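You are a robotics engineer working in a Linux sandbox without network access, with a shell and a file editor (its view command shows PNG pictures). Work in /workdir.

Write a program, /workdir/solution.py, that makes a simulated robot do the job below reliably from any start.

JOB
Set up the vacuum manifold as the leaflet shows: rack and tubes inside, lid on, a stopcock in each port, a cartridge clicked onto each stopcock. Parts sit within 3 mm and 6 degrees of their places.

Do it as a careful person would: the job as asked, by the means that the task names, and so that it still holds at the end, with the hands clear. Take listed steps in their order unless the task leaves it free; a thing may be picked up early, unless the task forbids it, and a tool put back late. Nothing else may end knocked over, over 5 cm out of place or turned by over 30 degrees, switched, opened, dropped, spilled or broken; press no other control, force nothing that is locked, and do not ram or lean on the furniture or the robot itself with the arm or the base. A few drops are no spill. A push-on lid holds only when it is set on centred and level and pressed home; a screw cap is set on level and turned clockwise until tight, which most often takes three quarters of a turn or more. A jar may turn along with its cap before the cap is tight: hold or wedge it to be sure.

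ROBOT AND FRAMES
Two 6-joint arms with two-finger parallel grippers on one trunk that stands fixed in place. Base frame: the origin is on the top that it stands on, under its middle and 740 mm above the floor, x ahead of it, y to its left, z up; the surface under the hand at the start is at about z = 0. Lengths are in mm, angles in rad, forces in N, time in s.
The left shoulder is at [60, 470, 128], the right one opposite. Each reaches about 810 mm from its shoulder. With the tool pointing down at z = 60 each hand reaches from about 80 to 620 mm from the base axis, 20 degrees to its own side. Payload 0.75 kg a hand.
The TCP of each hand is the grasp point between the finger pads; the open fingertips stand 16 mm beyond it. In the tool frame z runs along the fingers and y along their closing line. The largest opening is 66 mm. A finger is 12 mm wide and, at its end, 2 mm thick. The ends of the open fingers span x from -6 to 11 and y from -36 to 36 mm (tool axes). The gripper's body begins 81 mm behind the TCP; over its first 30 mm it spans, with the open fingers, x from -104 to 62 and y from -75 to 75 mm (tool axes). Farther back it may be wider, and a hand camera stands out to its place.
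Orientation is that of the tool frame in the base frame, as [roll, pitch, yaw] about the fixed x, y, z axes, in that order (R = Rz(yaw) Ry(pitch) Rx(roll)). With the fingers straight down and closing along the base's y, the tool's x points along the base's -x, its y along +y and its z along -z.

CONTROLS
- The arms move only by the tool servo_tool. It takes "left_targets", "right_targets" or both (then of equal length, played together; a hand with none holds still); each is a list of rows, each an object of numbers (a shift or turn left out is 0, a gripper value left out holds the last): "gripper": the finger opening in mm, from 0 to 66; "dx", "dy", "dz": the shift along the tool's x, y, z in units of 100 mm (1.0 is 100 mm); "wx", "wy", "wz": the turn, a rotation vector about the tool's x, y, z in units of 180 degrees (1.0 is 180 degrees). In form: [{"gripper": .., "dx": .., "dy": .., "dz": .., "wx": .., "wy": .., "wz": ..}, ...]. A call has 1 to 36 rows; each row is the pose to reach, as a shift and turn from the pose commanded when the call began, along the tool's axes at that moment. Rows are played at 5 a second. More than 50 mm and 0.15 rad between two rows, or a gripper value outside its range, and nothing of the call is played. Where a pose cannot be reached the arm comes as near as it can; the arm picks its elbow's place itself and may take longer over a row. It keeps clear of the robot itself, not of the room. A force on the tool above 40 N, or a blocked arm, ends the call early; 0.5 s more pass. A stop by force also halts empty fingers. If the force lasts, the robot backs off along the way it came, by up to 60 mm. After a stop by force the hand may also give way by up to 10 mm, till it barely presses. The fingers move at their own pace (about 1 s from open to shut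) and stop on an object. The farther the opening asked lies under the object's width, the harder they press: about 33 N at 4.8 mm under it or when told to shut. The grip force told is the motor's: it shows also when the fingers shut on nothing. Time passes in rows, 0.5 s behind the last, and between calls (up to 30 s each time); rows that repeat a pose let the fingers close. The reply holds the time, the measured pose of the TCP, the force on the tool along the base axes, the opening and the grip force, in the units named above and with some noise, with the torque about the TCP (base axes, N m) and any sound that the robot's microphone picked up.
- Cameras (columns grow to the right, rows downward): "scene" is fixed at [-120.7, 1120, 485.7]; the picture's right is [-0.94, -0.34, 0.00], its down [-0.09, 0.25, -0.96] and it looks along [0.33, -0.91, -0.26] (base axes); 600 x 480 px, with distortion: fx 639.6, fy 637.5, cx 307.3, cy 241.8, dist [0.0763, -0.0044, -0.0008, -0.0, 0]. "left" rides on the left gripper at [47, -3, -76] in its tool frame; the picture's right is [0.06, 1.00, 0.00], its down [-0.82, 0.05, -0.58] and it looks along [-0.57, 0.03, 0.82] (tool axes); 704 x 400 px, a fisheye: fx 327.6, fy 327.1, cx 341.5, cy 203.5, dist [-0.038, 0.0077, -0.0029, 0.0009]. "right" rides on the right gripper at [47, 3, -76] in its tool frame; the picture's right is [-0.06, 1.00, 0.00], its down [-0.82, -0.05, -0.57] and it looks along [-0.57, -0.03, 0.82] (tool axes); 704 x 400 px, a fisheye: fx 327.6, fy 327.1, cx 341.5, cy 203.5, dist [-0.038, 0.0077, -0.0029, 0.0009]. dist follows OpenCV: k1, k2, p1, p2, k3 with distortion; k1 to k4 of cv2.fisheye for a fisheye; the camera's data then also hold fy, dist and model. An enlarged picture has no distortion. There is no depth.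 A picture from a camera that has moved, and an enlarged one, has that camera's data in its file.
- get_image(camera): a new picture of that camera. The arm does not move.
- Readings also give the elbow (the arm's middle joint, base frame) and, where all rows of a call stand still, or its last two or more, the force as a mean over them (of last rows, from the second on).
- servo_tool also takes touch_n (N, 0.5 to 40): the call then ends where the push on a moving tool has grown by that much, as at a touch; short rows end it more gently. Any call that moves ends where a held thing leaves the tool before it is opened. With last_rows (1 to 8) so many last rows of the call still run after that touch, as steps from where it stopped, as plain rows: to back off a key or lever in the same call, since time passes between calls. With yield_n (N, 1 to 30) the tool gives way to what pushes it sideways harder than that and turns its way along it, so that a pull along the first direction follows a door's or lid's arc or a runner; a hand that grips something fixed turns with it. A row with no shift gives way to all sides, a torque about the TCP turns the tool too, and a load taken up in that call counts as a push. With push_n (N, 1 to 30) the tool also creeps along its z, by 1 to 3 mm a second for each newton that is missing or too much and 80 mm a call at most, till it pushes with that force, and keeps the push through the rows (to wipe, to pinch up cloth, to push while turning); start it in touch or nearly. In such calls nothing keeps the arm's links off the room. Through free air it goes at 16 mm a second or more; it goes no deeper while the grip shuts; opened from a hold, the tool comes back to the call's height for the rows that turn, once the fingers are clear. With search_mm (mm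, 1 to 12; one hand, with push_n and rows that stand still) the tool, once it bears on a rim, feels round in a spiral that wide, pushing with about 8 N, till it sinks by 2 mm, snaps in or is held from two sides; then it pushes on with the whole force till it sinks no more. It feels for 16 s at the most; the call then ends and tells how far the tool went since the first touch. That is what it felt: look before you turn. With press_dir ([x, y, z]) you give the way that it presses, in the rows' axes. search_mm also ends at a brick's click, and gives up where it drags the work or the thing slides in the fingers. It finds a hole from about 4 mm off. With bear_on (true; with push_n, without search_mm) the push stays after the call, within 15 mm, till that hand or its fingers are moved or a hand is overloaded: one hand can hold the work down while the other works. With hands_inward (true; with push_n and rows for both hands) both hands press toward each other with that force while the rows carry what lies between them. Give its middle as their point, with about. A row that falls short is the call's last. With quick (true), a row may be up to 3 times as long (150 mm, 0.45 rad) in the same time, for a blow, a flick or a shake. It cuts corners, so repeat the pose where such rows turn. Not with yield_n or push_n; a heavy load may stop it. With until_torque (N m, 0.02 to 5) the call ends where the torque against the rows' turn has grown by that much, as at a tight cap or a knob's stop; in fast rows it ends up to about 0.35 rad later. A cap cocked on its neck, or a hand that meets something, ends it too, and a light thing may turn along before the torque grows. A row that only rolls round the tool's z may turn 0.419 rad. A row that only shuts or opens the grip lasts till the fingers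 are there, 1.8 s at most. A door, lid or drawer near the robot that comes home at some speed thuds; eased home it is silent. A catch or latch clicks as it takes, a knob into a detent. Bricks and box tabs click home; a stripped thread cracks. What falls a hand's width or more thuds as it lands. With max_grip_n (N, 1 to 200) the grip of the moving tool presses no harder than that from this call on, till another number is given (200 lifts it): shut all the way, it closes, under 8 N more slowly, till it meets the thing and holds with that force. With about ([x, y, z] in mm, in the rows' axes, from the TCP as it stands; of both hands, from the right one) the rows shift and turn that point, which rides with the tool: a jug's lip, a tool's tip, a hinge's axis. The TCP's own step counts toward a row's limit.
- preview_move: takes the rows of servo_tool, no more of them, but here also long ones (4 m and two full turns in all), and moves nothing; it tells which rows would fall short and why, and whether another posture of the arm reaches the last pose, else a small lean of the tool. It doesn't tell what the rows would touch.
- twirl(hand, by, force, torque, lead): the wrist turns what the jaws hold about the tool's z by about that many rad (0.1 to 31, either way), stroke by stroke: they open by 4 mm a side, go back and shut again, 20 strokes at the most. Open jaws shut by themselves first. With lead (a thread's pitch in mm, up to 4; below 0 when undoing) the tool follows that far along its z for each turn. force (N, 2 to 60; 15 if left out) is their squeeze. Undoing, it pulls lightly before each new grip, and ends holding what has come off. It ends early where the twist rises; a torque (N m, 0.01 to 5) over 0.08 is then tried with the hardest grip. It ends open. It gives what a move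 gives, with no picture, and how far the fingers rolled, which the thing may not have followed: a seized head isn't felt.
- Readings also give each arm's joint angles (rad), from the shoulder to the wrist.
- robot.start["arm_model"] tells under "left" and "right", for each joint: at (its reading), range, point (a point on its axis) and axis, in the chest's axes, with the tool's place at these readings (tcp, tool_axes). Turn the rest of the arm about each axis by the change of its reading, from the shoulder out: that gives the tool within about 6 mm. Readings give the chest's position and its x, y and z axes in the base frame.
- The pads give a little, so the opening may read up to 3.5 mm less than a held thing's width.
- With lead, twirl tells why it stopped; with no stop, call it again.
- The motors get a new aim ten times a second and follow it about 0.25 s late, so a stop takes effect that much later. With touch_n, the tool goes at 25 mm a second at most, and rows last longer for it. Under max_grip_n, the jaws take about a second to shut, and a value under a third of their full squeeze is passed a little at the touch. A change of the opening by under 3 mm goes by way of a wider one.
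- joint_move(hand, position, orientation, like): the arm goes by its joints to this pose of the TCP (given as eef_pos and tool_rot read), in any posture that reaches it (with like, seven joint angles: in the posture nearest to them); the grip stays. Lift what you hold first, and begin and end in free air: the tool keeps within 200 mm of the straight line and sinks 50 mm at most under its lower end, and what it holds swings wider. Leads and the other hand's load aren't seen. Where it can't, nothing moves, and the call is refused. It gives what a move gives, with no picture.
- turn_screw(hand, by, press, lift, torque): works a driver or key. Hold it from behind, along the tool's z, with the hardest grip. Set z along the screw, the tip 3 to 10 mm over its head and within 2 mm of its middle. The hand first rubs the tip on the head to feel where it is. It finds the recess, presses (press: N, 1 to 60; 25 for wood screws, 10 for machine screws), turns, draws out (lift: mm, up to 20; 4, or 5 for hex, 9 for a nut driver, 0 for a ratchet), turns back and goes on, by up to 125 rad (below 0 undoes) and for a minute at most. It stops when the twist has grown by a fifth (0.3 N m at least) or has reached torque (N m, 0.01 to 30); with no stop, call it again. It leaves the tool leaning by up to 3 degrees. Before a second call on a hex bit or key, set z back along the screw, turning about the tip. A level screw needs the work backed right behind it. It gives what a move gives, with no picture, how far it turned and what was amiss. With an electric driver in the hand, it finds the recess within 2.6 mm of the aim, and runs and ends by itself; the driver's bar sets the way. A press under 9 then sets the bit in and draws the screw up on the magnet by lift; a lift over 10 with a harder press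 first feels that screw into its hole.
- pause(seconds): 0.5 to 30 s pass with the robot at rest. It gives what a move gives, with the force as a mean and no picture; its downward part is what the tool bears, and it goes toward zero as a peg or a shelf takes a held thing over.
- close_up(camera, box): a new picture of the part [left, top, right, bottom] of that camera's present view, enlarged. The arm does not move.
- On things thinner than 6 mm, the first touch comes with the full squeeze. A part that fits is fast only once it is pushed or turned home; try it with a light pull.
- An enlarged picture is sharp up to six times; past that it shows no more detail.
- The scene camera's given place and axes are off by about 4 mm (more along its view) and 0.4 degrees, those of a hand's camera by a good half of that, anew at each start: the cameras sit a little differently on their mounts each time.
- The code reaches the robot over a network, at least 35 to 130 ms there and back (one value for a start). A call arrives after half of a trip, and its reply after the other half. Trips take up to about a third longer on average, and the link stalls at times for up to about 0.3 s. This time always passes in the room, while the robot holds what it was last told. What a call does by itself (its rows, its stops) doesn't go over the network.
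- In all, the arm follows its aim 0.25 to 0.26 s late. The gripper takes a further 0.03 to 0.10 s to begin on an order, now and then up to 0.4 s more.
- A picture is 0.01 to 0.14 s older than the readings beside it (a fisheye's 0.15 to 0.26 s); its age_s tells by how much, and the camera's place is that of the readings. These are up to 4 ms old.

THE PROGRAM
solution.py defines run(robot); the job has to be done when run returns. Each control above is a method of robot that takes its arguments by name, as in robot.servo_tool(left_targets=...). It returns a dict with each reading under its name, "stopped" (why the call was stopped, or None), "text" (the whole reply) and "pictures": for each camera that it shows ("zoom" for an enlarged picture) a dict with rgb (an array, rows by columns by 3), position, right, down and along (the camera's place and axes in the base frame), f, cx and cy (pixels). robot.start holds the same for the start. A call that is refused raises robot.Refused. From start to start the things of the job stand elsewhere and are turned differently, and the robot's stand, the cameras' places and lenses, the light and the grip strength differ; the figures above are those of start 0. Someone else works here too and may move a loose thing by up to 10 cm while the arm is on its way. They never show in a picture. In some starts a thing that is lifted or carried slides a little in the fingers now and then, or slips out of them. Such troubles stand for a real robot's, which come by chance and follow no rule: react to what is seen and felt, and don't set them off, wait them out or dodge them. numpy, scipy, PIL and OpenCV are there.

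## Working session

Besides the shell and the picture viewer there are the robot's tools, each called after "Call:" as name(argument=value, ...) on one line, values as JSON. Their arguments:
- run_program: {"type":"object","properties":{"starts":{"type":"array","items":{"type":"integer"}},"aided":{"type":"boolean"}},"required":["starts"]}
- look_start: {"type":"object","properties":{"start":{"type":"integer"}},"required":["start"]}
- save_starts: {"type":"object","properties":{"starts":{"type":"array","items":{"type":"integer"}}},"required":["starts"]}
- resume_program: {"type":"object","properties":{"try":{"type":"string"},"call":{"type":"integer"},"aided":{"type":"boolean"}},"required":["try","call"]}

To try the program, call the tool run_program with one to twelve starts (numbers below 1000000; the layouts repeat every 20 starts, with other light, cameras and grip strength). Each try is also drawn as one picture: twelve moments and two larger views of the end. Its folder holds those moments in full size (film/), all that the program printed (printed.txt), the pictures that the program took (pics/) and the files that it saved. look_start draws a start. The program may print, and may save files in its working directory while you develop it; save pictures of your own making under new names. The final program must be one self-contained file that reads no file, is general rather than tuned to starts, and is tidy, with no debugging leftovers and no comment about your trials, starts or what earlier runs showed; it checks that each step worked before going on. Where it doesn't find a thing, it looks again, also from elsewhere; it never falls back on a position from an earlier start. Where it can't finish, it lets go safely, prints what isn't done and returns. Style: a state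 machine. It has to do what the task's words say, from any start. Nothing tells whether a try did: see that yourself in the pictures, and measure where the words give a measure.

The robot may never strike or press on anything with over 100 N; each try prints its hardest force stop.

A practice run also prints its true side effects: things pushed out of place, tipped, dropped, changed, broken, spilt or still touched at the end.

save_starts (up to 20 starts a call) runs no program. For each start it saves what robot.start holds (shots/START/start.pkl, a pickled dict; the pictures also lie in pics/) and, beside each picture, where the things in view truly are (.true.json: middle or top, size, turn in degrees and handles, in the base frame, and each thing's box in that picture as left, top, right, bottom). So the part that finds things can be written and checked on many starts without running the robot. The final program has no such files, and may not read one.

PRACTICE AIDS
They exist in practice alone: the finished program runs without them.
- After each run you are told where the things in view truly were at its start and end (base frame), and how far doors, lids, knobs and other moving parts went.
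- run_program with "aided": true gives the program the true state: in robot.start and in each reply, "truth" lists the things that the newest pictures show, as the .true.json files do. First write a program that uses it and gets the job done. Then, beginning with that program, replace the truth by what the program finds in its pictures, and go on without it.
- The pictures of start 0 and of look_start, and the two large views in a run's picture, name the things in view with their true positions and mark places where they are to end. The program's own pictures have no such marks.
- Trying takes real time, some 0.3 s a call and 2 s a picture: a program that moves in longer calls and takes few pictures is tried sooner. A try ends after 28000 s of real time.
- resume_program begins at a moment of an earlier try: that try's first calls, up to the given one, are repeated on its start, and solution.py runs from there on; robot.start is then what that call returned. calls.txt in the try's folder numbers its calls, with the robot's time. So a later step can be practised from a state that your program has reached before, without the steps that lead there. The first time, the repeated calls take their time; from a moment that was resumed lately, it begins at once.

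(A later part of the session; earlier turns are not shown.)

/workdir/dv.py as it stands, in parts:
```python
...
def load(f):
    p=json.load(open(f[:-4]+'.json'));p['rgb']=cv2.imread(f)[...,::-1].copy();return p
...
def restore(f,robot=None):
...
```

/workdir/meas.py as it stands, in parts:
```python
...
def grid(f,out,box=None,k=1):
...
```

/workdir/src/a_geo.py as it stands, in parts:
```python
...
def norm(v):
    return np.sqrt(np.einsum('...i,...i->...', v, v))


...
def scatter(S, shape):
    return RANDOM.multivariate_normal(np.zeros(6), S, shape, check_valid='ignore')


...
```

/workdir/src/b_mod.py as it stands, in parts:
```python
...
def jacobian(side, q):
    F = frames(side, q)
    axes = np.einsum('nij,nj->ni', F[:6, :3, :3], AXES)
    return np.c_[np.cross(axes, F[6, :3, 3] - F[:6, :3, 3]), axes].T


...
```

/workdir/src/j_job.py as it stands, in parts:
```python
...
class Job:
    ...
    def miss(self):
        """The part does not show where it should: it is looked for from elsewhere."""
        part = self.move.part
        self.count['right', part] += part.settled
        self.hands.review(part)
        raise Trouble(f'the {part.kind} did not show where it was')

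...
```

Call:
run_program(starts=[124,125,126,127,128,129,132,138], aided=true)

```text
start 124: the program ran to its end; ended at 1730 s after 839 calls; force stops 0; side effects: none; picture: runs/036_start124/film.png
truly, at the start (base frame, mm): vacuum tank middle [333.0, 7.0, 61.0], turned -173.0 degrees; collection rack middle [181.0, 258.0, 52.0], turned -96.0 degrees; collection tube middle [302.0, 307.0, 49.0], turned -96.0 degrees; collection tube middle [295.0, 245.0, 49.0], turned -96.0 degrees; collection tube middle [288.0, 183.0, 49.0], turned -96.0 degrees; collection tube middle [387.0, 297.0, 49.0], turned -96.0 degrees; collection tube middle [380.0, 236.0, 49.0], turned -96.0 degrees; collection tube middle [373.0, 174.0, 49.0], turned -96.0 degrees; manifold lid middle [245.0, -280.0, 24.0], turned -90.0 degrees; stopcock middle [120.0, -135.0, 19.0], turned -70.0 degrees; stopcock middle [531.0, -397.0, 12.0], turned 85.0 degrees; stopcock middle [411.0, -96.0, 19.0], turned -167.0 degrees; stopcock middle [487.0, -26.0, 19.0], turned -56.0 degrees; stopcock middle [406.0, -301.0, 23.0], turned -155.0 degrees; stopcock middle [322.0, -156.0, 19.0], turned -50.0 degrees; extraction cartridge middle [405.0, -242.0, 12.0], turned -23.0 degrees
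truly, at the end (base frame, mm): vacuum tank middle [333.0, 7.0, 61.0], turned -173.0 degrees; collection rack middle [334.0, -3.0, 63.0], turned 7.0 degrees; collection tube middle [312.0, -6.0, 64.0], turned -84.0 degrees; collection tube middle [282.0, -10.0, 64.0], turned -103.0 degrees; collection tube middle [253.0, -13.0, 64.0], turned -84.0 degrees; collection tube middle [415.0, 7.0, 64.0], turned -94.0 degrees; collection tube middle [355.0, -1.0, 64.0], turned -73.0 degrees; collection tube middle [385.0, 3.0, 64.0], turned -83.0 degrees; manifold lid middle [333.0, -4.0, 134.0], turned 7.0 degrees; stopcock middle [281.0, -6.0, 151.0], turned -173.0 degrees; stopcock middle [414.0, 9.0, 151.0], turned -173.0 degrees; stopcock middle [384.0, 6.0, 151.0], turned -173.0 degrees; stopcock middle [354.0, 2.0, 151.0], turned -174.0 degrees; stopcock middle [251.0, -10.0, 151.0], turned -173.0 degrees; stopcock middle [311.0, -2.0, 151.0], turned -173.0 degrees; extraction cartridge middle [415.0, 6.0, 198.0], turned 52.0 degrees
cpu 116 [1, 6, 1, 6, 6] troubles 5

start 125: the program ran to its end; ended at 1226 s after 589 calls; force stops 0; side effects: none; picture: runs/036_start125/film.png
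truly, at the start (base frame, mm): vacuum tank middle [280.0, 8.0, 61.0], turned -89.0 degrees; collection rack middle [184.0, 273.0, 52.0], turned -93.0 degrees; collection tube middle [302.0, 329.0, 49.0], turned -93.0 degrees; collection tube middle [299.0, 267.0, 49.0], turned -93.0 degrees; collection tube middle [295.0, 205.0, 49.0], turned -93.0 degrees; collection tube middle [387.0, 324.0, 49.0], turned -93.0 degrees; collection tube middle [383.0, 262.0, 49.0], turned -93.0 degrees; collection tube middle [380.0, 200.0, 49.0], turned -93.0 degrees; manifold lid middle [195.0, -280.0, 24.0], turned -90.0 degrees; stopcock middle [120.0, -13.0, 19.0], turned 52.0 degrees; stopcock middle [423.0, -22.0, 19.0], turned -27.0 degrees; stopcock middle [434.0, -112.0, 19.0], turned -177.0 degrees; stopcock middle [73.0, -213.0, 19.0], turned -131.0 degrees; stopcock middle [174.0, -15.0, 19.0], turned -160.0 degrees; stopcock middle [120.0, -212.0, 19.0], turned -31.0 degrees; extraction cartridge middle [378.0, -270.0, 41.0], turned 28.0 degrees
truly, at the end (base frame, mm): vacuum tank middle [280.0, 8.0, 61.0], turned -89.0 degrees; collection rack middle [289.0, 7.0, 63.0], turned -89.0 degrees; collection tube middle [291.0, -75.0, 64.0], turned 151.0 degrees; collection tube middle [288.0, 60.0, 64.0], turned -175.0 degrees; collection tube middle [290.0, -45.0, 64.0], turned 171.0 degrees; collection tube middle [289.0, -14.0, 64.0], turned -169.0 degrees; collection tube middle [290.0, 29.0, 64.0], turned -179.0 degrees; collection tube middle [287.0, 90.0, 64.0], turned -169.0 degrees; manifold lid middle [290.0, 8.0, 134.0], turned -89.0 degrees; stopcock middle [285.0, 90.0, 151.0], turned -90.0 degrees; stopcock middle [286.0, 30.0, 151.0], turned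 -88.0 degrees; stopcock middle [287.0, -74.0, 151.0], turned -90.0 degrees; stopcock middle [286.0, -14.0, 151.0], turned -90.0 degrees; stopcock middle [285.0, 60.0, 151.0], turned -89.0 degrees; stopcock middle [287.0, -44.0, 151.0], turned -89.0 degrees; extraction cartridge middle [291.0, -74.0, 198.0], turned -17.0 degrees
cpu 73 [1, 6, 1, 6, 6] troubles 1

start 126: the program ran to its end; ended at 1561 s after 754 calls; force stops 0; side effects: none; picture: runs/036_start126/film.png
truly, at the start (base frame, mm): vacuum tank middle [484.0, -46.0, 61.0], turned 101.0 degrees; collection rack middle [302.0, 215.0, 52.0], turned -89.0 degrees; collection tube middle [416.0, 278.0, 49.0], turned -89.0 degrees; collection tube middle [417.0, 216.0, 49.0], turned -89.0 degrees; collection tube middle [418.0, 154.0, 49.0], turned -89.0 degrees; collection tube middle [501.0, 279.0, 49.0], turned -89.0 degrees; collection tube middle [502.0, 217.0, 49.0], turned -89.0 degrees; collection tube middle [503.0, 155.0, 49.0], turned -89.0 degrees; manifold lid middle [328.0, -335.0, 24.0], turned 93.0 degrees; stopcock middle [361.0, -151.0, 19.0], turned -26.0 degrees; stopcock middle [226.0, -312.0, 19.0], turned 136.0 degrees; stopcock middle [467.0, -519.0, 19.0], turned 177.0 degrees; stopcock middle [195.0, -265.0, 19.0], turned -150.0 degrees; stopcock middle [502.0, -538.0, 19.0], turned 3.0 degrees; stopcock middle [563.0, -460.0, 19.0], turned -105.0 degrees; extraction cartridge middle [322.0, -122.0, 9.0], turned -176.0 degrees
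truly, at the end (base frame, mm): vacuum tank middle [484.0, -46.0, 61.0], turned 101.0 degrees; collection rack middle [476.0, -49.0, 63.0], turned 101.0 degrees; collection tube middle [466.0, 3.0, 64.0], turned 91.0 degrees; collection tube middle [461.0, 32.0, 64.0], turned 171.0 degrees; collection tube middle [471.0, -28.0, 64.0], turned -29.0 degrees; collection tube middle [486.0, -101.0, 64.0], turned -68.0 degrees; collection tube middle [480.0, -71.0, 64.0], turned -180.0 degrees; collection tube middle [492.0, -129.0, 64.0], turned 31.0 degrees; manifold lid middle [474.0, -48.0, 134.0], turned 101.0 degrees; stopcock middle [468.0, 3.0, 151.0], turned 101.0 degrees; stopcock middle [473.0, -26.0, 151.0], turned 103.0 degrees; stopcock middle [493.0, -129.0, 151.0], turned 100.0 degrees; stopcock middle [462.0, 33.0, 151.0], turned 100.0 degrees; stopcock middle [487.0, -99.0, 151.0], turned 102.0 degrees; stopcock middle [482.0, -70.0, 151.0], turned 100.0 degrees; extraction cartridge middle [478.0, -70.0, 198.0], turned -72.0 degrees
cpu 87 [1, 6, 1, 6, 6] troubles 0

start 127: the program ran to its end; ended at 1619 s after 794 calls; force stops 0; side effects: none; picture: runs/036_start127/film.png
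truly, at the start (base frame, mm): vacuum tank middle [226.0, 6.0, 61.0], turned -60.0 degrees; collection rack middle [252.0, 269.0, 52.0], turned -90.0 degrees; collection tube middle [366.0, 332.0, 49.0], turned -90.0 degrees; collection tube middle [367.0, 270.0, 49.0], turned -90.0 degrees; collection tube middle [368.0, 208.0, 49.0], turned -90.0 degrees; collection tube middle [451.0, 333.0, 49.0], turned -90.0 degrees; collection tube middle [452.0, 271.0, 49.0], turned -90.0 degrees; collection tube middle [453.0, 209.0, 49.0], turned -90.0 degrees; manifold lid middle [245.0, -280.0, 24.0], turned -90.0 degrees; stopcock middle [475.0, 100.0, 19.0], turned 99.0 degrees; stopcock middle [546.0, -429.0, 19.0], turned -5.0 degrees; stopcock middle [491.0, -128.0, 19.0], turned 94.0 degrees; stopcock middle [418.0, -149.0, 12.0], turned 76.0 degrees; stopcock middle [368.0, -68.0, 19.0], turned -55.0 degrees; stopcock middle [498.0, -240.0, 23.0], turned 28.0 degrees; extraction cartridge middle [461.0, -59.0, 9.0], turned 69.0 degrees
truly, at the end (base frame, mm): vacuum tank middle [226.0, 6.0, 61.0], turned -60.0 degrees; collection rack middle [234.0, 11.0, 63.0], turned -61.0 degrees; collection tube middle [244.0, -9.0, 64.0], turned -151.0 degrees; collection tube middle [208.0, 55.0, 64.0], turned -151.0 degrees; collection tube middle [259.0, -35.0, 64.0], turned -150.0 degrees; collection tube middle [273.0, -61.0, 64.0], turned -150.0 degrees; collection tube middle [222.0, 29.0, 64.0], turned -151.0 degrees; collection tube middle [194.0, 82.0, 64.0], turned -150.0 degrees; manifold lid middle [235.0, 11.0, 134.0], turned -60.0 degrees; stopcock middle [191.0, 80.0, 151.0], turned -60.0 degrees; stopcock middle [206.0, 54.0, 151.0], turned -61.0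 degrees; stopcock middle [257.0, -36.0, 151.0], turned -59.0 degrees; stopcock middle [221.0, 28.0, 151.0], turned -60.0 degrees; stopcock middle [242.0, -10.0, 151.0], turned -61.0 degrees; stopcock middle [272.0, -63.0, 151.0], turned -60.0 degrees; extraction cartridge middle [194.0, 82.0, 198.0], turned -84.0 degrees
cpu 105 [1, 6, 1, 6, 6] troubles 1

start 128: the program ran to its end; ended at 1313 s after 623 calls; force stops 0; side effects: none; picture: runs/036_start128/film.png
truly, at the start (base frame, mm): vacuum tank middle [417.0, -35.0, 61.0], turned -18.0 degrees; collection rack middle [277.0, 233.0, 52.0], turned -96.0 degrees; collection tube middle [398.0, 284.0, 49.0], turned -96.0 degrees; collection tube middle [392.0, 222.0, 49.0], turned -96.0 degrees; collection tube middle [386.0, 160.0, 49.0], turned -96.0 degrees; collection tube middle [482.0, 275.0, 49.0], turned -96.0 degrees; collection tube middle [476.0, 214.0, 49.0], turned -96.0 degrees; collection tube middle [470.0, 152.0, 49.0], turned -96.0 degrees; manifold lid middle [295.0, -330.0, 24.0], turned -90.0 degrees; stopcock middle [456.0, -411.0, 9.0], turned 107.0 degrees; stopcock middle [166.0, -278.0, 19.0], turned -64.0 degrees; stopcock middle [315.0, -181.0, 19.0], turned 62.0 degrees; stopcock middle [247.0, 52.0, 19.0], turned 129.0 degrees; stopcock middle [376.0, -199.0, 19.0], turned 40.0 degrees; stopcock middle [474.0, -317.0, 23.0], turned -100.0 degrees; extraction cartridge middle [539.0, -324.0, 12.0], turned 180.0 degrees
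truly, at the end (base frame, mm): vacuum tank middle [417.0, -35.0, 61.0], turned -18.0 degrees; collection rack middle [419.0, -26.0, 63.0], turned -18.0 degrees; collection tube middle [342.0, -2.0, 64.0], turned 72.0 degrees; collection tube middle [398.0, -20.0, 64.0], turned -118.0 degrees; collection tube middle [370.0, -11.0, 64.0], turned -108.0 degrees; collection tube middle [468.0, -42.0, 64.0], turned 23.0 degrees; collection tube middle [440.0, -32.0, 64.0], turned 33.0 degrees; collection tube middle [498.0, -52.0, 64.0], turned -128.0 degrees; manifold lid middle [419.0, -26.0, 134.0], turned -18.0 degrees; stopcock middle [397.0, -23.0, 151.0], turned -16.0 degrees; stopcock middle [468.0, -46.0, 151.0], turned -18.0 degrees; stopcock middle [496.0, -55.0, 151.0], turned -19.0 degrees; stopcock middle [340.0, -5.0, 151.0], turned -18.0 degrees; stopcock middle [439.0, -37.0, 151.0], turned -18.0 degrees; stopcock middle [369.0, -14.0, 151.0], turned -19.0 degrees; extraction cartridge middle [497.0, -51.0, 198.0], turned -33.0 degrees
cpu 81 [1, 6, 1, 6, 6] troubles 0

start 129: the program ran to its end; ended at 1297 s after 633 calls; force stops 0; side effects: none; picture: runs/036_start129/film.png
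truly, at the start (base frame, mm): vacuum tank middle [240.0, -11.0, 61.0], turned -67.0 degrees; collection rack middle [198.0, 261.0, 52.0], turned -89.0 degrees; collection tube middle [312.0, 324.0, 49.0], turned -89.0 degrees; collection tube middle [313.0, 262.0, 49.0], turned -89.0 degrees; collection tube middle [314.0, 200.0, 49.0], turned -89.0 degrees; collection tube middle [397.0, 325.0, 49.0], turned -89.0 degrees; collection tube middle [398.0, 263.0, 49.0], turned -89.0 degrees; collection tube middle [399.0, 201.0, 49.0], turned -89.0 degrees; manifold lid middle [195.0, -280.0, 24.0], turned -90.0 degrees; stopcock middle [546.0, -285.0, 19.0], turned -16.0 degrees; stopcock middle [466.0, -465.0, 19.0], turned -73.0 degrees; stopcock middle [358.0, 12.0, 19.0], turned -1.0 degrees; stopcock middle [432.0, -175.0, 9.0], turned -77.0 degrees; stopcock middle [274.0, -282.0, 23.0], turned 64.0 degrees; stopcock middle [367.0, -72.0, 19.0], turned -144.0 degrees; extraction cartridge middle [277.0, -237.0, 12.0], turned 145.0 degrees
truly, at the end (base frame, mm): vacuum tank middle [240.0, -11.0, 61.0], turned -67.0 degrees; collection rack middle [249.0, -6.0, 63.0], turned -67.0 degrees; collection tube middle [229.0, 42.0, 64.0], turned -157.0 degrees; collection tube middle [258.0, -26.0, 64.0], turned -157.0 degrees; collection tube middle [218.0, 69.0, 64.0], turned -157.0 degrees; collection tube middle [269.0, -54.0, 64.0], turned -147.0 degrees; collection tube middle [281.0, -82.0, 64.0], turned -157.0 degrees; collection tube middle [241.0, 15.0, 64.0], turned -157.0 degrees; manifold lid middle [248.0, -7.0, 134.0], turned -67.0 degrees; stopcock middle [265.0, -56.0, 151.0], turned -65.0 degrees; stopcock middle [213.0, 67.0, 151.0],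 turned -67.0 degrees; stopcock middle [224.0, 40.0, 151.0], turned -66.0 degrees; stopcock middle [253.0, -28.0, 151.0], turned -66.0 degrees; stopcock middle [236.0, 12.0, 151.0], turned -68.0 degrees; stopcock middle [276.0, -84.0, 151.0], turned -67.0 degrees; extraction cartridge middle [239.0, 14.0, 198.0], turned -68.0 degrees
cpu 84 [1, 6, 1, 6, 6] troubles 0

start 132: the program ran to its end; ended at 1617 s after 763 calls; force stops 0; side effects: none; picture: runs/036_start132/film.png
truly, at the start (base frame, mm): vacuum tank middle [290.0, -43.0, 61.0], turned 16.0 degrees; collection rack middle [181.0, 186.0, 52.0], turned -85.0 degrees; collection tube middle [289.0, 259.0, 49.0], turned -85.0 degrees; collection tube middle [295.0, 197.0, 49.0], turned -85.0 degrees; collection tube middle [301.0, 135.0, 49.0], turned -85.0 degrees; collection tube middle [374.0, 267.0, 49.0], turned -85.0 degrees; collection tube middle [380.0, 205.0, 49.0], turned -85.0 degrees; collection tube middle [386.0, 144.0, 49.0], turned -85.0 degrees; manifold lid middle [245.0, -330.0, 24.0], turned -90.0 degrees; stopcock middle [561.0, -531.0, 19.0], turned 140.0 degrees; stopcock middle [518.0, -344.0, 19.0], turned 115.0 degrees; stopcock middle [395.0, -165.0, 19.0], turned -117.0 degrees; stopcock middle [403.0, -411.0, 23.0], turned -147.0 degrees; stopcock middle [97.0, -283.0, 19.0], turned 34.0 degrees; stopcock middle [256.0, -502.0, 19.0], turned 48.0 degrees; extraction cartridge middle [316.0, -323.0, 13.0], turned 11.0 degrees
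truly, at the end (base frame, mm): vacuum tank middle [290.0, -43.0, 61.0], turned 16.0 degrees; collection rack middle [287.0, -34.0, 63.0], turned 16.0 degrees; collection tube middle [266.0, -41.0, 64.0], turned 105.0 degrees; collection tube middle [367.0, -13.0, 64.0], turned -85.0 degrees; collection tube middle [238.0, -49.0, 64.0], turned -74.0 degrees; collection tube middle [309.0, -28.0, 64.0], turned -120.0 degrees; collection tube middle [208.0, -57.0, 64.0], turned -75.0 degrees; collection tube middle [337.0, -20.0, 64.0], turned -75.0 degrees; manifold lid middle [288.0, -34.0, 134.0], turned 16.0 degrees; stopcock middle [340.0, -24.0, 151.0], turned 15.0 degrees; stopcock middle [311.0, -32.0, 151.0], turned 15.0 degrees; stopcock middle [239.0, -52.0, 151.0], turned 15.0 degrees; stopcock middle [211.0, -60.0, 151.0], turned 19.0 degrees; stopcock middle [269.0, -44.0, 151.0], turned 16.0 degrees; stopcock middle [368.0, -16.0, 151.0], turned 16.0 degrees; extraction cartridge middle [238.0, -48.0, 198.0], turned 73.0 degrees
cpu 114 [1, 6, 1, 6, 6] troubles 13

start 138: the program ran to its end; ended at 1308 s after 628 calls; force stops 0; side effects: none; picture: runs/036_start138/film.png
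truly, at the start (base frame, mm): vacuum tank middle [182.0, 7.0, 61.0], turned -109.0 degrees; collection rack middle [178.0, 280.0, 52.0], turned -78.0 degrees; collection tube middle [265.0, 332.0, 49.0], turned -90.0 degrees; collection tube middle [265.0, 270.0, 49.0], turned -90.0 degrees; collection tube middle [265.0, 208.0, 49.0], turned -90.0 degrees; collection tube middle [350.0, 332.0, 49.0], turned -90.0 degrees; collection tube middle [350.0, 270.0, 49.0], turned -90.0 degrees; collection tube middle [350.0, 208.0, 49.0], turned -90.0 degrees; manifold lid middle [145.0, -280.0, 24.0], turned -90.0 degrees; stopcock middle [556.0, -276.0, 19.0], turned 0.0 degrees; stopcock middle [327.0, -25.0, 19.0], turned 117.0 degrees; stopcock middle [324.0, 61.0, 19.0], turned -133.0 degrees; stopcock middle [347.0, -523.0, 19.0], turned 67.0 degrees; stopcock middle [395.0, -249.0, 23.0], turned 76.0 degrees; stopcock middle [7.0, -294.0, 19.0], turned -145.0 degrees; extraction cartridge middle [290.0, -358.0, 12.0], turned 177.0 degrees
truly, at the end (base frame, mm): vacuum tank middle [182.0, 6.0, 61.0], turned -109.0 degrees; collection rack middle [192.0, 3.0, 63.0], turned -110.0 degrees; collection tube middle [199.0, 25.0, 64.0], turned 160.0 degrees; collection tube middle [220.0, 81.0, 64.0], turned 161.0 degrees; collection tube middle [175.0, -45.0, 64.0], turned 160.0 degrees; collection tube middle [165.0, -74.0, 64.0], turned 160.0 degrees; collection tube middle [184.0, -17.0, 64.0], turned 160.0 degrees; collection tube middle [209.0, 53.0, 64.0], turned 161.0 degrees; manifold lid middle [192.0, 2.0, 134.0], turned -110.0 degrees; stopcock middle [181.0, -17.0, 151.0], turned -111.0 degrees; stopcock middle [196.0, 24.0, 151.0], turned -110.0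 degrees; stopcock middle [216.0, 81.0, 151.0], turned -109.0 degrees; stopcock middle [161.0, -74.0, 151.0], turned -109.0 degrees; stopcock middle [206.0, 53.0, 151.0], turned -109.0 degrees; stopcock middle [171.0, -45.0, 151.0], turned -110.0 degrees; extraction cartridge middle [175.0, -47.0, 198.0], turned 118.0 degrees
cpu 87 [1, 6, 1, 6, 6] troubles 0
```

```bash
cd /workdir; for s in 124 125 126 127 128 129 132 138; do echo == $s $(grep FOUND runs/036_start$s/log.txt) snaps $(grep -c "snap" runs/036_start$s/log.txt); grep '!!' runs/036_start$s/log.txt | cut -c1-110 | uniq -c; done; python - <<'E'
import cv2,numpy as np,glob
im=cv2.imread('runs/036_start132/film.png');print(im.shape)
E
```

```text
== 124 FOUND [1, 1, 1, 1, 1, 1, 6, 6, 6]{0: [746, 748, 744, 750, 746, 746], -90: [633, 635, 635]} snaps 6
      2 !! the rack did not go in
      3 !! the stopcock did not go in
      1 !! miss: the stopcock did not show where it was
      1 !! the stopcock did not go in
      1 !! carry: the right arm stopped: stopped in row 25 (right hand): the held thing left the tool; the commanded p
      1 !! miss: the cartridge did not show where it was
      2 !! grasp: the fingers did not get round the cartridge
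== 125 FOUND [1, 1, 1, 1, 1, 1, 6, 6, 5]{0: [690, 692, 688, 692, 692, 692, 692, 692, 690], -90: [641, 633, 635, 635, 637]} snaps 6
      1 !! grasp: the fingers did not get round the cartridge
== 126 FOUND [1, 1, 1, 1, 1, 1, 6, 6, 5]{0: [798, 796, 796, 796], -90: [687, 681]} snaps 6
      1 !! the lid did not go in
      1 !! not done: 1 of 1 rack(s) not seen in place
== 127 FOUND [1, 1, 1, 1, 1, 1, 6, 6, 6]{0: [744, 742, 744, 746, 746], -90: [637, 637]} snaps 6
      1 !! miss: the stopcock did not show where it was
      1 !! the stopcock did not go in
== 128 FOUND [1, 1, 1, 1, 1, 1, 6, 6, 6]{0: [794, 802, 796, 804, 796], -90: [685, 687, 691]} snaps 6
== 129 FOUND [1, 1, 1, 1, 1, 1, 6, 6, 6]{0: [694, 694, 696, 696, 692, 694, 690], -90: [633, 637, 639, 637, 645]} snaps 6
== 132 FOUND [1, 1, 1, 1, 1, 1, 6, 6, 6]{0: [740, 742, 740, 740, 740, 740, 740], -90: [683, 687, 687, 687]} snaps 6
      1 !! lift: the right arm stopped: stopped in row 12 (right hand): the held thing left the tool; the commanded po
      1 !! miss: the cartridge did not show where it was
      1 !! the cartridge did not go in
      1 !! press: the cartridge has missed its seat
     10 !! grasp: the fingers did not get round the cartridge
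== 138 FOUND [1, 1, 1, 1, 1, 1, 6, 4, 6]{0: [638, 646, 650, 646, 646, 652], -90: [639, 637]} snaps 6
(1000, 1280, 3)
```

View /workdir/runs/036_start132/film.png

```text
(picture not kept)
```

```bash
cd /workdir && grep -v TEXT runs/036_start132/log.txt | awk '/left the tool/{f=1} f' | cut -c1-170 | grep -n "" | sed -n '1,22p'; echo ...; grep -v TEXT runs/036_start132/log.txt | grep -B4 -A1 "get round" | cut -c1-170 | head -70
```

```text
1:    STOP stopped in row 12 (right hand): the held thing left the tool; the commanded pose is now the measured one
2:!! lift: the right arm stopped: stopped in row 12 (right hand): the held thing left the tool; the commanded pose is now the measured one
3:c440 p144 909s lift (-2.6 0.0 -0.8)(-0.1 -0.2 0.0) gap 0.0 
4:c441 p144 910s recover 
5:c442 p144 915s dropped 
6:!! miss: the cartridge did not show where it was
7:c444 p144 919s miss cartr-2(c0.0l0.0s5)
8:c447 p145 919s recover 
9:c447 p145 919s search 
10:c447 p145 919s choose == cartridge at (312.4 -322.0 13.1) right cost 15.5 tilt 78 seat (0.0 0.0 28.7) 
11:c447 p145 932s approach (0.1 -8.0 73.1)(1.8 -0.6 -0.4) gap 20.4 cartr+9 cartr+10 cartr-3(c0.0l0.1s1)
12:c451 p146 935s close_in (-1.2 -3.8 27.5)(1.5 -0.3 0.2) gap 20.4 cartr+9 cartr+10
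13:c453 p147 940s grasp (-1.2 -0.8 2.3)(1.6 0.1 0.5) gap 13.9 
14:c455 p147 944s lift (-1.8 0.3 3.3)(1.3 -0.2 -0.8) gap 13.9 cartr*+9 cartr+10 cartr-3(c0.2l0.3s0)
15:c457 p148 950s carry (-0.4 0.9 28.2)(-0.2 -1.4 -0.1) cartr*+9 stopc+9 lid+7
16:c459 p149 952s align (-0.6 0.9 19.8)(-0.1 -1.3 0.1) cartr*+9 stopc+8 lid+8
17:c461 p150 961s insert (0.8 0.2 5.4)(-0.3 -2.0 -0.2) 
18:c465 p150 965s press (0.1 0.2 0.0)(-1.6 -3.6 -0.4) cartr*+9 stopc+10 lid+8
19:c468 p151 970s release (0.0 0.0 0.0)(0.0 -0.0 -0.3) 
20:c470 p151 970s check (0.1 0.0 0.1)(-0.1 -0.8 -0.3) cartr+9 stopc+10 lid+8
21:c471 p152 970s choose == cartridge at (473.5 -296.5 13.8) right cost 10.6 tilt 65 seat (0.0 0.0 28.7) 
22:c471 p152 980s approach (3.3 -1.6 78.0)(1.0 -0.2 -0.1) gap 26.0 cartr+9 cartr+6
...
c592 p184 1207s check (0.0 0.0 0.0)(0.0 -0.0 -1.8) cartr-5(c0.5l0.2s2) cartr-4(c0.1l0.2s0) stopc-3(c0.2l0.2s1) stopc-4(c0.3l0.4s2) stopc-3(c0.2l0.2s1) stopc-4(c0.3l0.4s1)
c593 p185 1207s choose == cartridge at (440.7 -81.4 9.1) right cost 6.4 tilt 90 seat (101.3 -135.9 9.5) RELAY 
c593 p185 1224s approach (-1.2 -4.7 78.9)(1.3 -0.4 -0.1) gap 21.9 cartr+8
c598 p186 1227s close_in (-0.5 -3.0 32.3)(1.1 -0.3 -0.3) gap 21.9 cartr+9
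!! grasp: the fingers did not get round the cartridge
c600 p187 1231s grasp (0.2 -3.3 9.5)(1.2 -0.3 -0.2) gap 21.9 
--
c602 p187 1235s search 
c602 p187 1235s choose == cartridge at (440.6 -81.6 9.7) right cost 6.8 tilt 90 seat (85.0 -85.8 9.5) RELAY 
c602 p187 1242s approach (-2.5 -5.8 79.1)(1.5 -0.7 0.0) gap 22.5 cartr+8
c606 p188 1245s close_in (-0.7 -3.9 32.1)(1.2 -0.4 -0.1) gap 22.5 cartr+9
!! grasp: the fingers did not get round the cartridge
c608 p189 1249s grasp (0.8 -2.4 8.0)(0.7 0.0 0.2) gap 22.5 
--
c610 p189 1253s search 
c610 p189 1253s choose == cartridge at (440.5 -81.7 9.7) right cost 7.1 tilt 90 seat (90.5 -169.2 9.5) RELAY 
c610 p189 1265s approach (-0.7 0.5 74.4)(-0.4 -0.1 -0.2) gap 23.1 cartr+9 tank+6
c614 p190 1268s close_in (0.1 2.1 31.7)(-0.7 0.1 -0.2) gap 23.1 cartr+9
!! grasp: the fingers did not get round the cartridge
c616 p191 1272s grasp (-0.5 3.6 6.2)(-1.0 0.2 -0.3) gap 23.1 
--
c618 p191 1275s search 
c618 p191 1275s choose == cartridge at (440.1 -81.8 9.8) right cost 6.4 tilt 90 seat (57.8 -126.2 9.5) RELAY 
c618 p191 1287s approach (-1.1 -2.0 71.4)(0.7 -0.2 0.3) gap 22.8 cartr+9
c622 p192 1290s close_in (0.3 -3.5 29.4)(0.9 -0.1 -0.0) gap 22.8 cartr+8
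!! grasp: the fingers did not get round the cartridge
c624 p193 1294s grasp (0.9 -2.4 5.5)(0.8 -0.2 0.1) gap 22.8 
--
c666 p204 1389s check (-0.0 0.0 0.2)(0.2 -1.0 -0.4) cartr+7 cartr+10 stopc+9 lid+7 cartr+9
c667 p205 1389s choose == cartridge at (689.5 -406.7 11.7) right cost 8.8 tilt 135 seat (111.2 -150.0 9.5) RELAY 
c667 p205 1401s approach (-4.9 0.4 77.0)(-0.3 -0.2 -0.6) gap 21.7 cartr+9
c671 p206 1404s close_in (-8.7 0.2 28.6)(-0.1 -0.3 -0.8) gap 21.7 cartr+9
!! grasp: the fingers did not get round the cartridge
c673 p207 1408s grasp (-6.4 1.0 3.8)(-0.2 -0.1 -0.7) gap 21.7 
--
c675 p207 1411s search 
c675 p207 1411s choose == cartridge at (689.1 -406.8 12.2) right cost 9.6 tilt 135 seat (116.9 -154.7 9.5) RELAY 
c675 p207 1416s approach (-4.7 2.0 74.3)(-0.4 -0.2 -0.5) gap 21.7 cartr+9
c678 p208 1419s close_in (-6.7 1.8 30.3)(-0.2 -0.4 -0.6) gap 21.7 cartr+9
!! grasp: the fingers did not get round the cartridge
c680 p209 1423s grasp (-5.1 1.9 4.3)(-0.0 -0.2 -0.7) gap 21.7 
--
c682 p209 1426s search 
c682 p209 1426s choose == cartridge at (689.2 -406.8 12.2) right cost 9.7 tilt 135 seat (135.0 -145.1 9.5) RELAY 
c682 p209 1431s approach (-4.1 2.6 74.9)(-0.5 -0.1 -0.3) gap 21.7 cartr+9
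c685 p210 1434s close_in (-8.2 1.7 29.5)(-0.4 -0.3 -0.6) gap 21.7 cartr+9
!! grasp: the fingers did not get round the cartridge
c687 p211 1438s grasp (-6.2 1.8 5.9)(-0.5 -0.2 -0.6) gap 21.7 
--
c689 p211 1441s search 
c689 p211 1441s choose == cartridge at (688.5 -406.5 11.0) right cost 10.0 tilt 105 seat (122.4 -117.6 9.5) RELAY 
c689 p211 1452s approach (1.8 -2.3 76.0)(0.6 -0.2 -0.1) gap 22.0 cartr+8
c693 p212 1456s close_in (1.0 -1.9 32.4)(0.7 0.2 -0.2) gap 22.0 cartr+9
!! grasp: the fingers did not get round the cartridge
c695 p213 1460s grasp (1.3 -1.7 6.8)(0.4 -0.3 -0.4) gap 22.0 
--
c697 p213 1463s search 
c697 p213 1463s choose == cartridge at (688.3 -406.6 11.7) right cost 10.7 tilt 90 seat (108.9 -129.0 9.5) RELAY 
c697 p213 1475s approach (-0.9 2.0 73.1)(-0.7 0.0 -0.3) gap 23.1 cartr+8
c701 p214 1478s close_in (-0.5 2.0 30.7)(-0.7 0.1 -0.2) gap 23.1 cartr+8
!! grasp: the fingers did not get round the cartridge
c703 p215 1482s grasp (-0.3 2.8 6.4)(-0.6 0.0 -0.2) gap 23.1 
--
c705 p215 1485s search 
c705 p215 1485s choose == cartridge at (688.4 -406.7 11.7) right cost 9.7 tilt 135 seat (53.6 -126.0 9.5) RELAY 
c705 p215 1499s approach (0.6 -2.6 69.9)(0.1 0.2 0.1) gap 22.0 cartr+9
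c710 p216 1501s close_in (3.4 0.2 28.6)(0.2 0.6 -0.2) gap 22.0 cartr+9
!! grasp: the fingers did not get round the cartridge
c712 p217 1505s grasp (4.4 -0.9 4.4)(0.1 -0.1 -0.6) gap 22.0 
```

```bash
cd /workdir && for s in 124 125; do grep -v TEXT runs/036_start$s/log.txt | grep -B4 -A6 "get round" | cut -c1-170; echo; done; grep -v TEXT runs/036_start126/log.txt | grep -n "rack\|inspect" | cut -c1-150 | tail -n 32
```

```text
c791 p246 1626s search 
c791 p246 1626s choose == cartridge at (124.4 -27.9 6.4) right cost 9.3 tilt 78 seat (0.0 0.0 28.7) 
c791 p246 1635s approach (5.3 2.6 78.8)(-0.8 1.1 0.1) gap 25.9 cartr+8
c795 p247 1638s close_in (3.1 4.2 33.0)(-1.0 0.6 0.4) gap 25.9 cartr+8
!! grasp: the fingers did not get round the cartridge
c797 p248 1642s grasp (3.3 2.0 8.3)(-0.7 0.7 0.0) gap 25.9 
c798 p248 1645s recover 
c799 p248 1645s search 
c799 p248 1645s choose == cartridge at (124.5 -28.9 6.5) right cost 7.8 tilt 78 seat (0.0 0.0 28.7) 
c799 p248 1650s approach (3.4 0.9 76.9)(-0.5 0.6 0.2) gap 25.5 cartr+8
c803 p249 1653s close_in (2.1 2.9 32.0)(-0.8 0.4 0.2) gap 25.5 cartr+9
!! grasp: the fingers did not get round the cartridge
c805 p250 1657s grasp (2.3 0.5 6.4)(-0.3 0.4 0.3) gap 25.5 
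c806 p250 1660s recover 
c807 p250 1660s search 
c807 p250 1660s choose == cartridge at (123.5 -27.9 6.9) left cost 7.9 tilt 78 seat (0.0 0.0 28.7) 
c807 p250 1677s approach (-3.0 0.3 71.6)(0.2 -0.4 0.2) gap 26.2 cartr+9
c813 p251 1680s close_in (-2.6 1.2 25.5)(0.0 -0.4 0.2) gap 26.2 cartr+8

c429 p138 894s check (0.4 -0.1 -0.2)(-0.3 -0.2 -0.7) stopc+8 stopc+8 lid+10
c430 p139 894s choose == cartridge at (355.3 -217.2 13.0) right cost 5.1 tilt 55 seat (0.0 0.0 28.7) 
c430 p139 907s approach (-0.2 -1.3 69.4)(0.4 -0.2 0.5) gap 25.3 cartr+8 pT+8 tank+6
c435 p140 910s close_in (-1.6 0.2 24.3)(0.2 -0.0 -0.1) gap 25.3 cartr+8 cartr+9
!! grasp: the fingers did not get round the cartridge
c437 p141 913s grasp (12.6 2.0 4.6)(-0.7 1.2 1.2) gap 25.3 
c438 p141 917s recover 
c439 p141 917s search 
c439 p141 917s choose == cartridge at (355.4 -350.2 12.4) right cost 5.9 tilt 65 seat (0.0 0.0 28.7) 
c439 p141 928s approach (-0.5 -0.1 68.8)(-0.1 0.4 -0.4) gap 25.6 cartr+9 pT+8
c443 p142 931s close_in (-1.3 0.8 24.6)(-0.2 0.2 -0.0) gap 25.6 cartr+9

109:c237 p76 516s lift (-1.2 -1.8 1.0)(1.2 -0.5 0.5) gap 14.4 tube*+9 rack+9 tank+6
110:c239 p77 525s carry (-1.7 -1.5 72.7)(0.2 0.2 0.4) tube*+9 tank-4(c0.2l0.3s1) rack+9
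111:c242 p78 528s align (-0.6 1.8 64.3)(0.5 0.3 0.1) tube*+9 rack+9
113:c247 p79 541s press (-0.6 0.8 0.3)(-0.0 0.1 -0.0) tube*+9 rack+9
121:c264 p84 587s carry (-2.1 1.1 70.3)(0.1 -0.0 0.0) tube*+9 tank+7 rack+9 tank-4(c0.3l0.1s7) tube+7 tube*+10 tank+7 rack+9
122:c270 p87 590s align (-1.0 -0.8 59.0)(-0.2 0.3 -0.4) tube*+10 tank+7 rack+9
124:c275 p88 603s press (-0.4 -0.3 -0.0)(-0.2 0.1 -0.2) rack+9
126:c280 p89 608s check (0.2 -0.8 -1.2)(-0.3 -1.4 -0.1) rack+7 tank-4(c0.1l0.2s1) tube+8
132:c292 p93 638s carry (0.7 1.6 68.7)(-0.0 0.2 -0.0) tube*+10 tank+8 rack+9
133:c294 p94 641s align (-0.6 -0.4 59.8)(-0.3 0.3 0.0) tube*+10 tank+8 rack+9
135:c299 p95 654s press (1.3 0.4 0.2)(-0.1 0.1 -0.8) rack+9 tube+7
137:c304 p96 659s check (0.2 -1.2 0.1)(-0.4 0.3 -0.5) rack+9 tank+7 tube+10 tube+9
154:c341 p108 732s carry (2.1 3.3 69.2)(0.1 0.5 -0.2) tube*+9 tank+8 rack+10
155:c343 p109 734s align (2.4 1.8 59.3)(0.1 0.0 -0.2) tube*+10 tank+8 rack+10
157:c348 p110 748s press (0.5 0.4 0.1)(-0.1 -0.1 0.2) tube*+10 tank+7 tube+10 rack+10
159:c353 p111 753s check (0.2 0.6 0.3)(0.2 0.1 0.1) rack+10 tank+7 tube+10 tube+10
161:c354 p112 758s inspect rack+8 tank+8 tube+9 tube+9 tube+9 tube+9 tube+8 tube+9 leafl+7
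163:c357 p113 760s inspect rack+8 tank+7 tube+9 tube+9 tube+9 tube+9 tube+8 tube+9 leafl+7
164:c359 p114 760s choose == rack at (480.8 -50.8 62.7) right cost 5.3 tilt 28 seat (0.0 0.0 14.5) 
165:c359 p114 766s approach (-0.8 0.9 71.6)(-0.2 -0.1 0.1) gap 23.7 tank+8 rack+10 tube+10 tube+6 tube+9 tube+9 tube+9
166:c363 p115 769s close_in (-0.9 -0.9 26.1)(-0.1 0.2 0.1) gap 23.7 rack+9 tube+10 tube-5(c0.5l0.3s0) tube+9 tube+8 tube+6
167:c365 p116 774s grasp (0.6 2.5 1.7)(-1.7 -0.0 0.6) gap 13.1 rack*+9 tube+8 tank+6 tube+8 tube+9 tube+6 tube+8
169:c369 p117 781s press (-1.3 -2.8 0.7)(0.6 -0.1 -0.1) rack*+9 tube+10 tank+7 tube-3(c0.3l0.2s0) tube+9 tube+7 tube+8
171:c373 p118 788s press (-2.1 -0.3 0.8)(0.5 -0.0 0.2) rack*+9 tube+10 tube-3(c0.3l0.2s0) tank+6 tube+9 tube+8 tube+7
173:c377 p119 794s press (-1.5 -1.3 0.9)(0.4 -0.1 0.0) rack*+9 tube+10 tank+7 tube-4(c0.4l0.2s0) tube+9 tube+8 tube+6
175:c382 p120 799s check (-0.5 -0.8 0.4)(0.2 -0.0 0.1) rack+9 tank+6 tube-6(c0.6l0.4s1) tube+7 tube+7 tube+9 tube+9
177:c383 p121 804s inspect tank+7 rack+8 tube+7 tube+8 tube+9 tube+9 tube+9 tube+8
179:c386 p122 806s inspect tank+7 rack+9 tube+10 tube+10 tube+10 tube+8 tube+10 tube+8
185:c398 p126 836s carry (0.4 0.2 22.6)(0.2 0.1 0.1) lid*+9 rack+7 tank+7 lid*+9 tank-5(c0.8l0.2s1) rack-1(c0.1l0.1s0) lid*+8
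350:c748 p227 1553s inspect lid+9 cartr-3(c0.0l0.3s1) cartr-4(c0.4l0.5s0) cartr-6(c0.4l0.3s1) cartr-4(c0.0l0.2s0) cartr+8 cartr+7 tank+9 stopc-5(c0.6l
352:c751 p228 1555s inspect lid+7 cartr-4(c0.0l0.3s0) cartr-5(c0.2l0.3s1) cartr+6 cartr-5(c0.3l0.2s0) cartr+7 cartr+9 tank-2(c0.2l0.4s0) leafl+6
355:!! not done: 1 of 1 rack(s) not seen in place
```

```bash
cd /workdir && cat > q.py <<'E'
from harness import *
out=[]
for run in sorted(glob.glob('runs/036_*')+glob.glob('runs/034_*')):
    prev=None;rows=[]
    for f in sorted(glob.glob(run+'/st/c*.pkl')):
        job,name,n=restore(f);m=job.move
        if not m: prev=None;continue
        a=m.arm;droop=sag(a.side,a.reading)+a.push@jacobian(a.side,a.reading)[:3]/STIFFNESS
        cur=(name,a.command-droop-a.trim-a.reading,a.reading,a.trim,jacobian(a.side,a.reading),m.part.kind,droop,a.side)
        if prev: out.append((run,prev,cur))
        prev=cur
pickle.dump(out,open('v/miss.pkl','wb'))
E
OMP_NUM_THREADS=1 python q.py; cat > q2.py <<'E'
import pickle,numpy as np,collections
np.set_printoptions(precision=2,suppress=True,linewidth=200)
out=pickle.load(open('v/miss.pkl','rb'));print(collections.Counter((p[0],c[0]) for _,p,c in out).most_common(12))
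for pair in (('close_in','grasp'),('grasp','lift'),('align','insert')):
    R=[(r,p,c) for r,p,c in out if (p[0],c[0])==pair]
    A=np.array([p[1] for _,p,c in R]);B=np.array([c[1] for _,p,c in R]);J=np.array([c[4] for _,p,c in R])
    print(pair,len(R),'sd mrad',A.std(0)*1e3,B.std(0)*1e3,'slope',(A*B).sum(0)/(A*A).sum(0))
    for k in (0,.3,.5,.7,.9):
        e=np.einsum('nij,nj->ni',J[:,:3],B-k*A);n=np.linalg.norm(e,axis=1);l=np.linalg.norm(e[:,:2],axis=1)
        print('  ',k,'3d p50/90/99',np.percentile(n,[50,90,99]),'lateral',np.percentile(l,[50,90,99]))
R=[(r,p,c) for r,p,c in out if c[0]=='grasp']
for run in sorted({r for r,_,_ in R}):
  for side in('right',):
    E=np.array([c[1]+c[3] for r,p,c in R if r==run and c[7]==side]);T=np.array([c[3] for r,p,c in R if r==run and c[7]==side]);print(run[5:],len(E),'err+trim',E.mean(0)*1e3,'sd',E.std(0)*1e3,'trim',T.mean(0)*1e3)
E
python q2.py
```

```text
[(('approach', 'close_in'), 402), (('close_in', 'grasp'), 402), (('release', 'check'), 381), (('lift', 'carry'), 368), (('grasp', 'lift'), 361), (('align', 'insert'), 348), (('press', 'release'), 347), (('insert', 'press'), 343), (('carry', 'align'), 333), (('check', 'approach'), 323), (('right', 'press'), 57), (('press', 'right'), 35)]
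('close_in', 'grasp') 402 sd mrad [3.03 5.4  6.12 3.4  4.42 4.99] [2.63 4.41 4.63 3.65 3.58 4.37] slope [0.1  0.42 0.05 0.53 0.14 0.39]
   0 3d p50/90/99 [1.25 2.6  9.04] lateral [1.05 2.17 3.19]
   0.3 3d p50/90/99 [1.31 2.68 6.05] lateral [1.08 2.11 3.18]
   0.5 3d p50/90/99 [1.43 2.85 4.89] lateral [1.18 2.33 3.43]
   0.7 3d p50/90/99 [1.61 3.12 4.72] lateral [1.3  2.64 3.75]
   0.9 3d p50/90/99 [1.83 3.58 5.29] lateral [1.46 2.99 4.33]
('grasp', 'lift') 361 sd mrad [2.49 3.3  4.19 3.5  3.32 4.13] [1.6  2.3  3.07 3.38 3.16 3.85] slope [0.18 0.14 0.04 0.4  0.13 0.37]
   0 3d p50/90/99 [0.9  1.9  4.69] lateral [0.74 1.64 2.62]
   0.3 3d p50/90/99 [0.96 2.05 3.55] lateral [0.79 1.67 2.57]
   0.5 3d p50/90/99 [1.06 2.18 3.32] lateral [0.88 1.79 2.76]
   0.7 3d p50/90/99 [1.22 2.36 3.76] lateral [1.02 1.99 3.06]
   0.9 3d p50/90/99 [1.4  2.59 4.28] lateral [1.2  2.23 3.41]
('align', 'insert') 348 sd mrad [ 3.48  7.08 11.65  4.97  7.18  5.03] [2.38 4.55 7.42 4.66 5.13 4.84] slope [0.34 0.28 0.29 0.71 0.32 0.67]
   0 3d p50/90/99 [1.61 3.09 5.97] lateral [1.09 2.04 2.81]
   0.3 3d p50/90/99 [1.47 3.21 5.32] lateral [0.98 1.84 2.92]
   0.5 3d p50/90/99 [1.65 3.4  5.57] lateral [1.09 2.05 3.13]
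   0.7 3d p50/90/99 [1.94 3.84 6.07] lateral [1.25 2.49 3.66]
   0.9 3d p50/90/99 [2.22 4.52 7.14] lateral [1.45 3.12 4.53]
034_start116 11 err+trim [-2.37 -2.48  4.17  2.9  -0.7  -5.86] sd [1.23 3.36 6.11 2.1  2.51 3.26] trim [-0.06 -0.84  0.84  0.15 -0.4   0.55]
034_start117 18 err+trim [ 2.21 -0.66 -1.29 -0.41  0.58  4.28] sd [3.81 3.83 6.42 3.   3.71 4.21] trim [-0.09  0.09 -1.54  0.5   1.02  0.74]
034_start118 10 err+trim [-2.26 10.99  2.29 -2.4  -0.87  2.1 ] sd [ 6.36  9.29  6.93  4.24  5.54 10.25] trim [-0.77  0.67  2.35 -0.34 -1.45  0.2 ]
034_start119 13 err+trim [ 0.48  3.12 -4.32  0.7   1.71 -0.51] sd [2.61 3.35 4.35 2.25 2.97 2.42] trim [-0.08 -0.07 -0.49  0.9   0.37 -0.22]
034_start120 11 err+trim [-0.18  1.02 -1.39  0.98 -1.76  0.47] sd [2.49 2.66 3.22 1.23 3.46 1.65] trim [ 0.19  0.22 -0.24 -0.29 -0.47  0.61]
034_start121 12 err+trim [ 0.01  0.24  3.11 -0.49 -3.03  2.74] sd [1.56 3.52 5.81 2.02 3.83 3.83] trim [ 0.53 -0.57  1.14  0.25 -1.04  1.04]
034_start122 14 err+trim [-0.33  1.39 -2.11 -0.43  1.66 -0.22] sd [3.39 4.59 7.1  2.81 4.57 4.18] trim [ 0.34 -0.16 -0.22  0.19 -0.6   0.3 ]
034_start123 11 err+trim [ 1.34 -1.37  1.97 -0.54 -2.73  2.7 ] sd [1.99 3.49 5.44 2.67 3.37 2.49] trim [-0.22 -0.92  1.17  0.42 -0.33  0.11]
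036_start124 23 err+trim [ 1.36  0.82  2.27  1.25 -1.23  2.75] sd [1.9  5.47 4.21 4.06 4.64 3.41] trim [ 0.36 -0.1   0.56  0.05 -0.76  0.8 ]
036_start125 11 err+trim [ 1.2  -1.41  1.46 -0.11 -2.22  1.59] sd [2.86 3.39 3.38 2.84 2.44 4.64] trim [ 0.63 -0.35 -0.2   0.51 -0.57  0.71]
036_start126 21 err+trim [ 2.23  0.17  0.81 -0.37 -2.47  2.  ] sd [1.77 2.72 5.07 2.68 3.99 2.54] trim [-0.18  0.63 -0.97  0.68  0.02  0.47]
036_start127 21 err+trim [ 1.56 -1.02  1.71 -1.93 -1.97 -0.27] sd [2.3  2.88 4.41 3.89 3.98 3.78] trim [ 0.44  0.33 -0.58  0.15  0.07  0.75]
036_start128 14 err+trim [ 1.15  1.96 -2.57 -0.09  0.3   2.28] sd [3.18 4.02 7.76 2.98 4.63 3.47] trim [ 0.06 -0.14  0.07 -0.04 -0.29  0.62]
036_start129 16 err+trim [-1.16  0.01  1.39 -0.95 -0.48  1.79] sd [2.28 2.56 3.56 4.94 2.69 5.72] trim [ 0.05 -0.74  0.71  0.23 -0.27  1.04]
036_start132 26 err+trim [-2.59 12.65 -2.06  8.78  2.58 -5.12] sd [ 3.87 10.16  5.56  9.68  4.67  8.62] trim [-1.97  5.09  0.01  4.45  0.84 -1.63]
036_start138 14 err+trim [-2.08  0.75  1.57  0.49 -2.05 -1.93] sd [1.43 3.81 4.34 2.07 2.92 2.81] trim [-0.62 -0.33  0.98 -0.15 -0.47  0.03]
```

```bash
cd /workdir && cat > q2.py <<'E'
import pickle,numpy as np,collections
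import matplotlib;matplotlib.use('Agg');import matplotlib.pyplot as plt
out=pickle.load(open('v/miss.pkl','rb'))
runs=['runs/036_start132','runs/034_start118','runs/036_start124','runs/036_start128']
fig,ax=plt.subplots(4,4,figsize=(18,13))
for i,run in enumerate(runs):
    R=[(p,c) for r,p,c in out if r==run and c[0] in('grasp','carry','insert','check') and c[7]=='right']
    for k,j in enumerate((1,2,3,4)):
        E=np.array([(c[1]+c[3])[j] for p,c in R])*1e3;D=np.array([c[6][j] for p,c in R])*1e3;W=np.array([np.sign((c[2]-p[2])[j]) for p,c in R])
        ax[i,k].scatter(D,E,c=W,cmap='bwr');ax[i,k].set_title(f'{run[-3:]} joint {j} miss vs sag');ax[i,k].grid()
plt.tight_layout();plt.savefig('v/a.png',dpi=80)
E
python q2.py
```

```text
Traceback (most recent call last):
  File "/workdir/q2.py", line 2, in <module>
    import matplotlib;matplotlib.use('Agg');import matplotlib.pyplot as plt
    ^^^^^^^^^^^^^^^^^
ModuleNotFoundError: No module named 'matplotlib'
```

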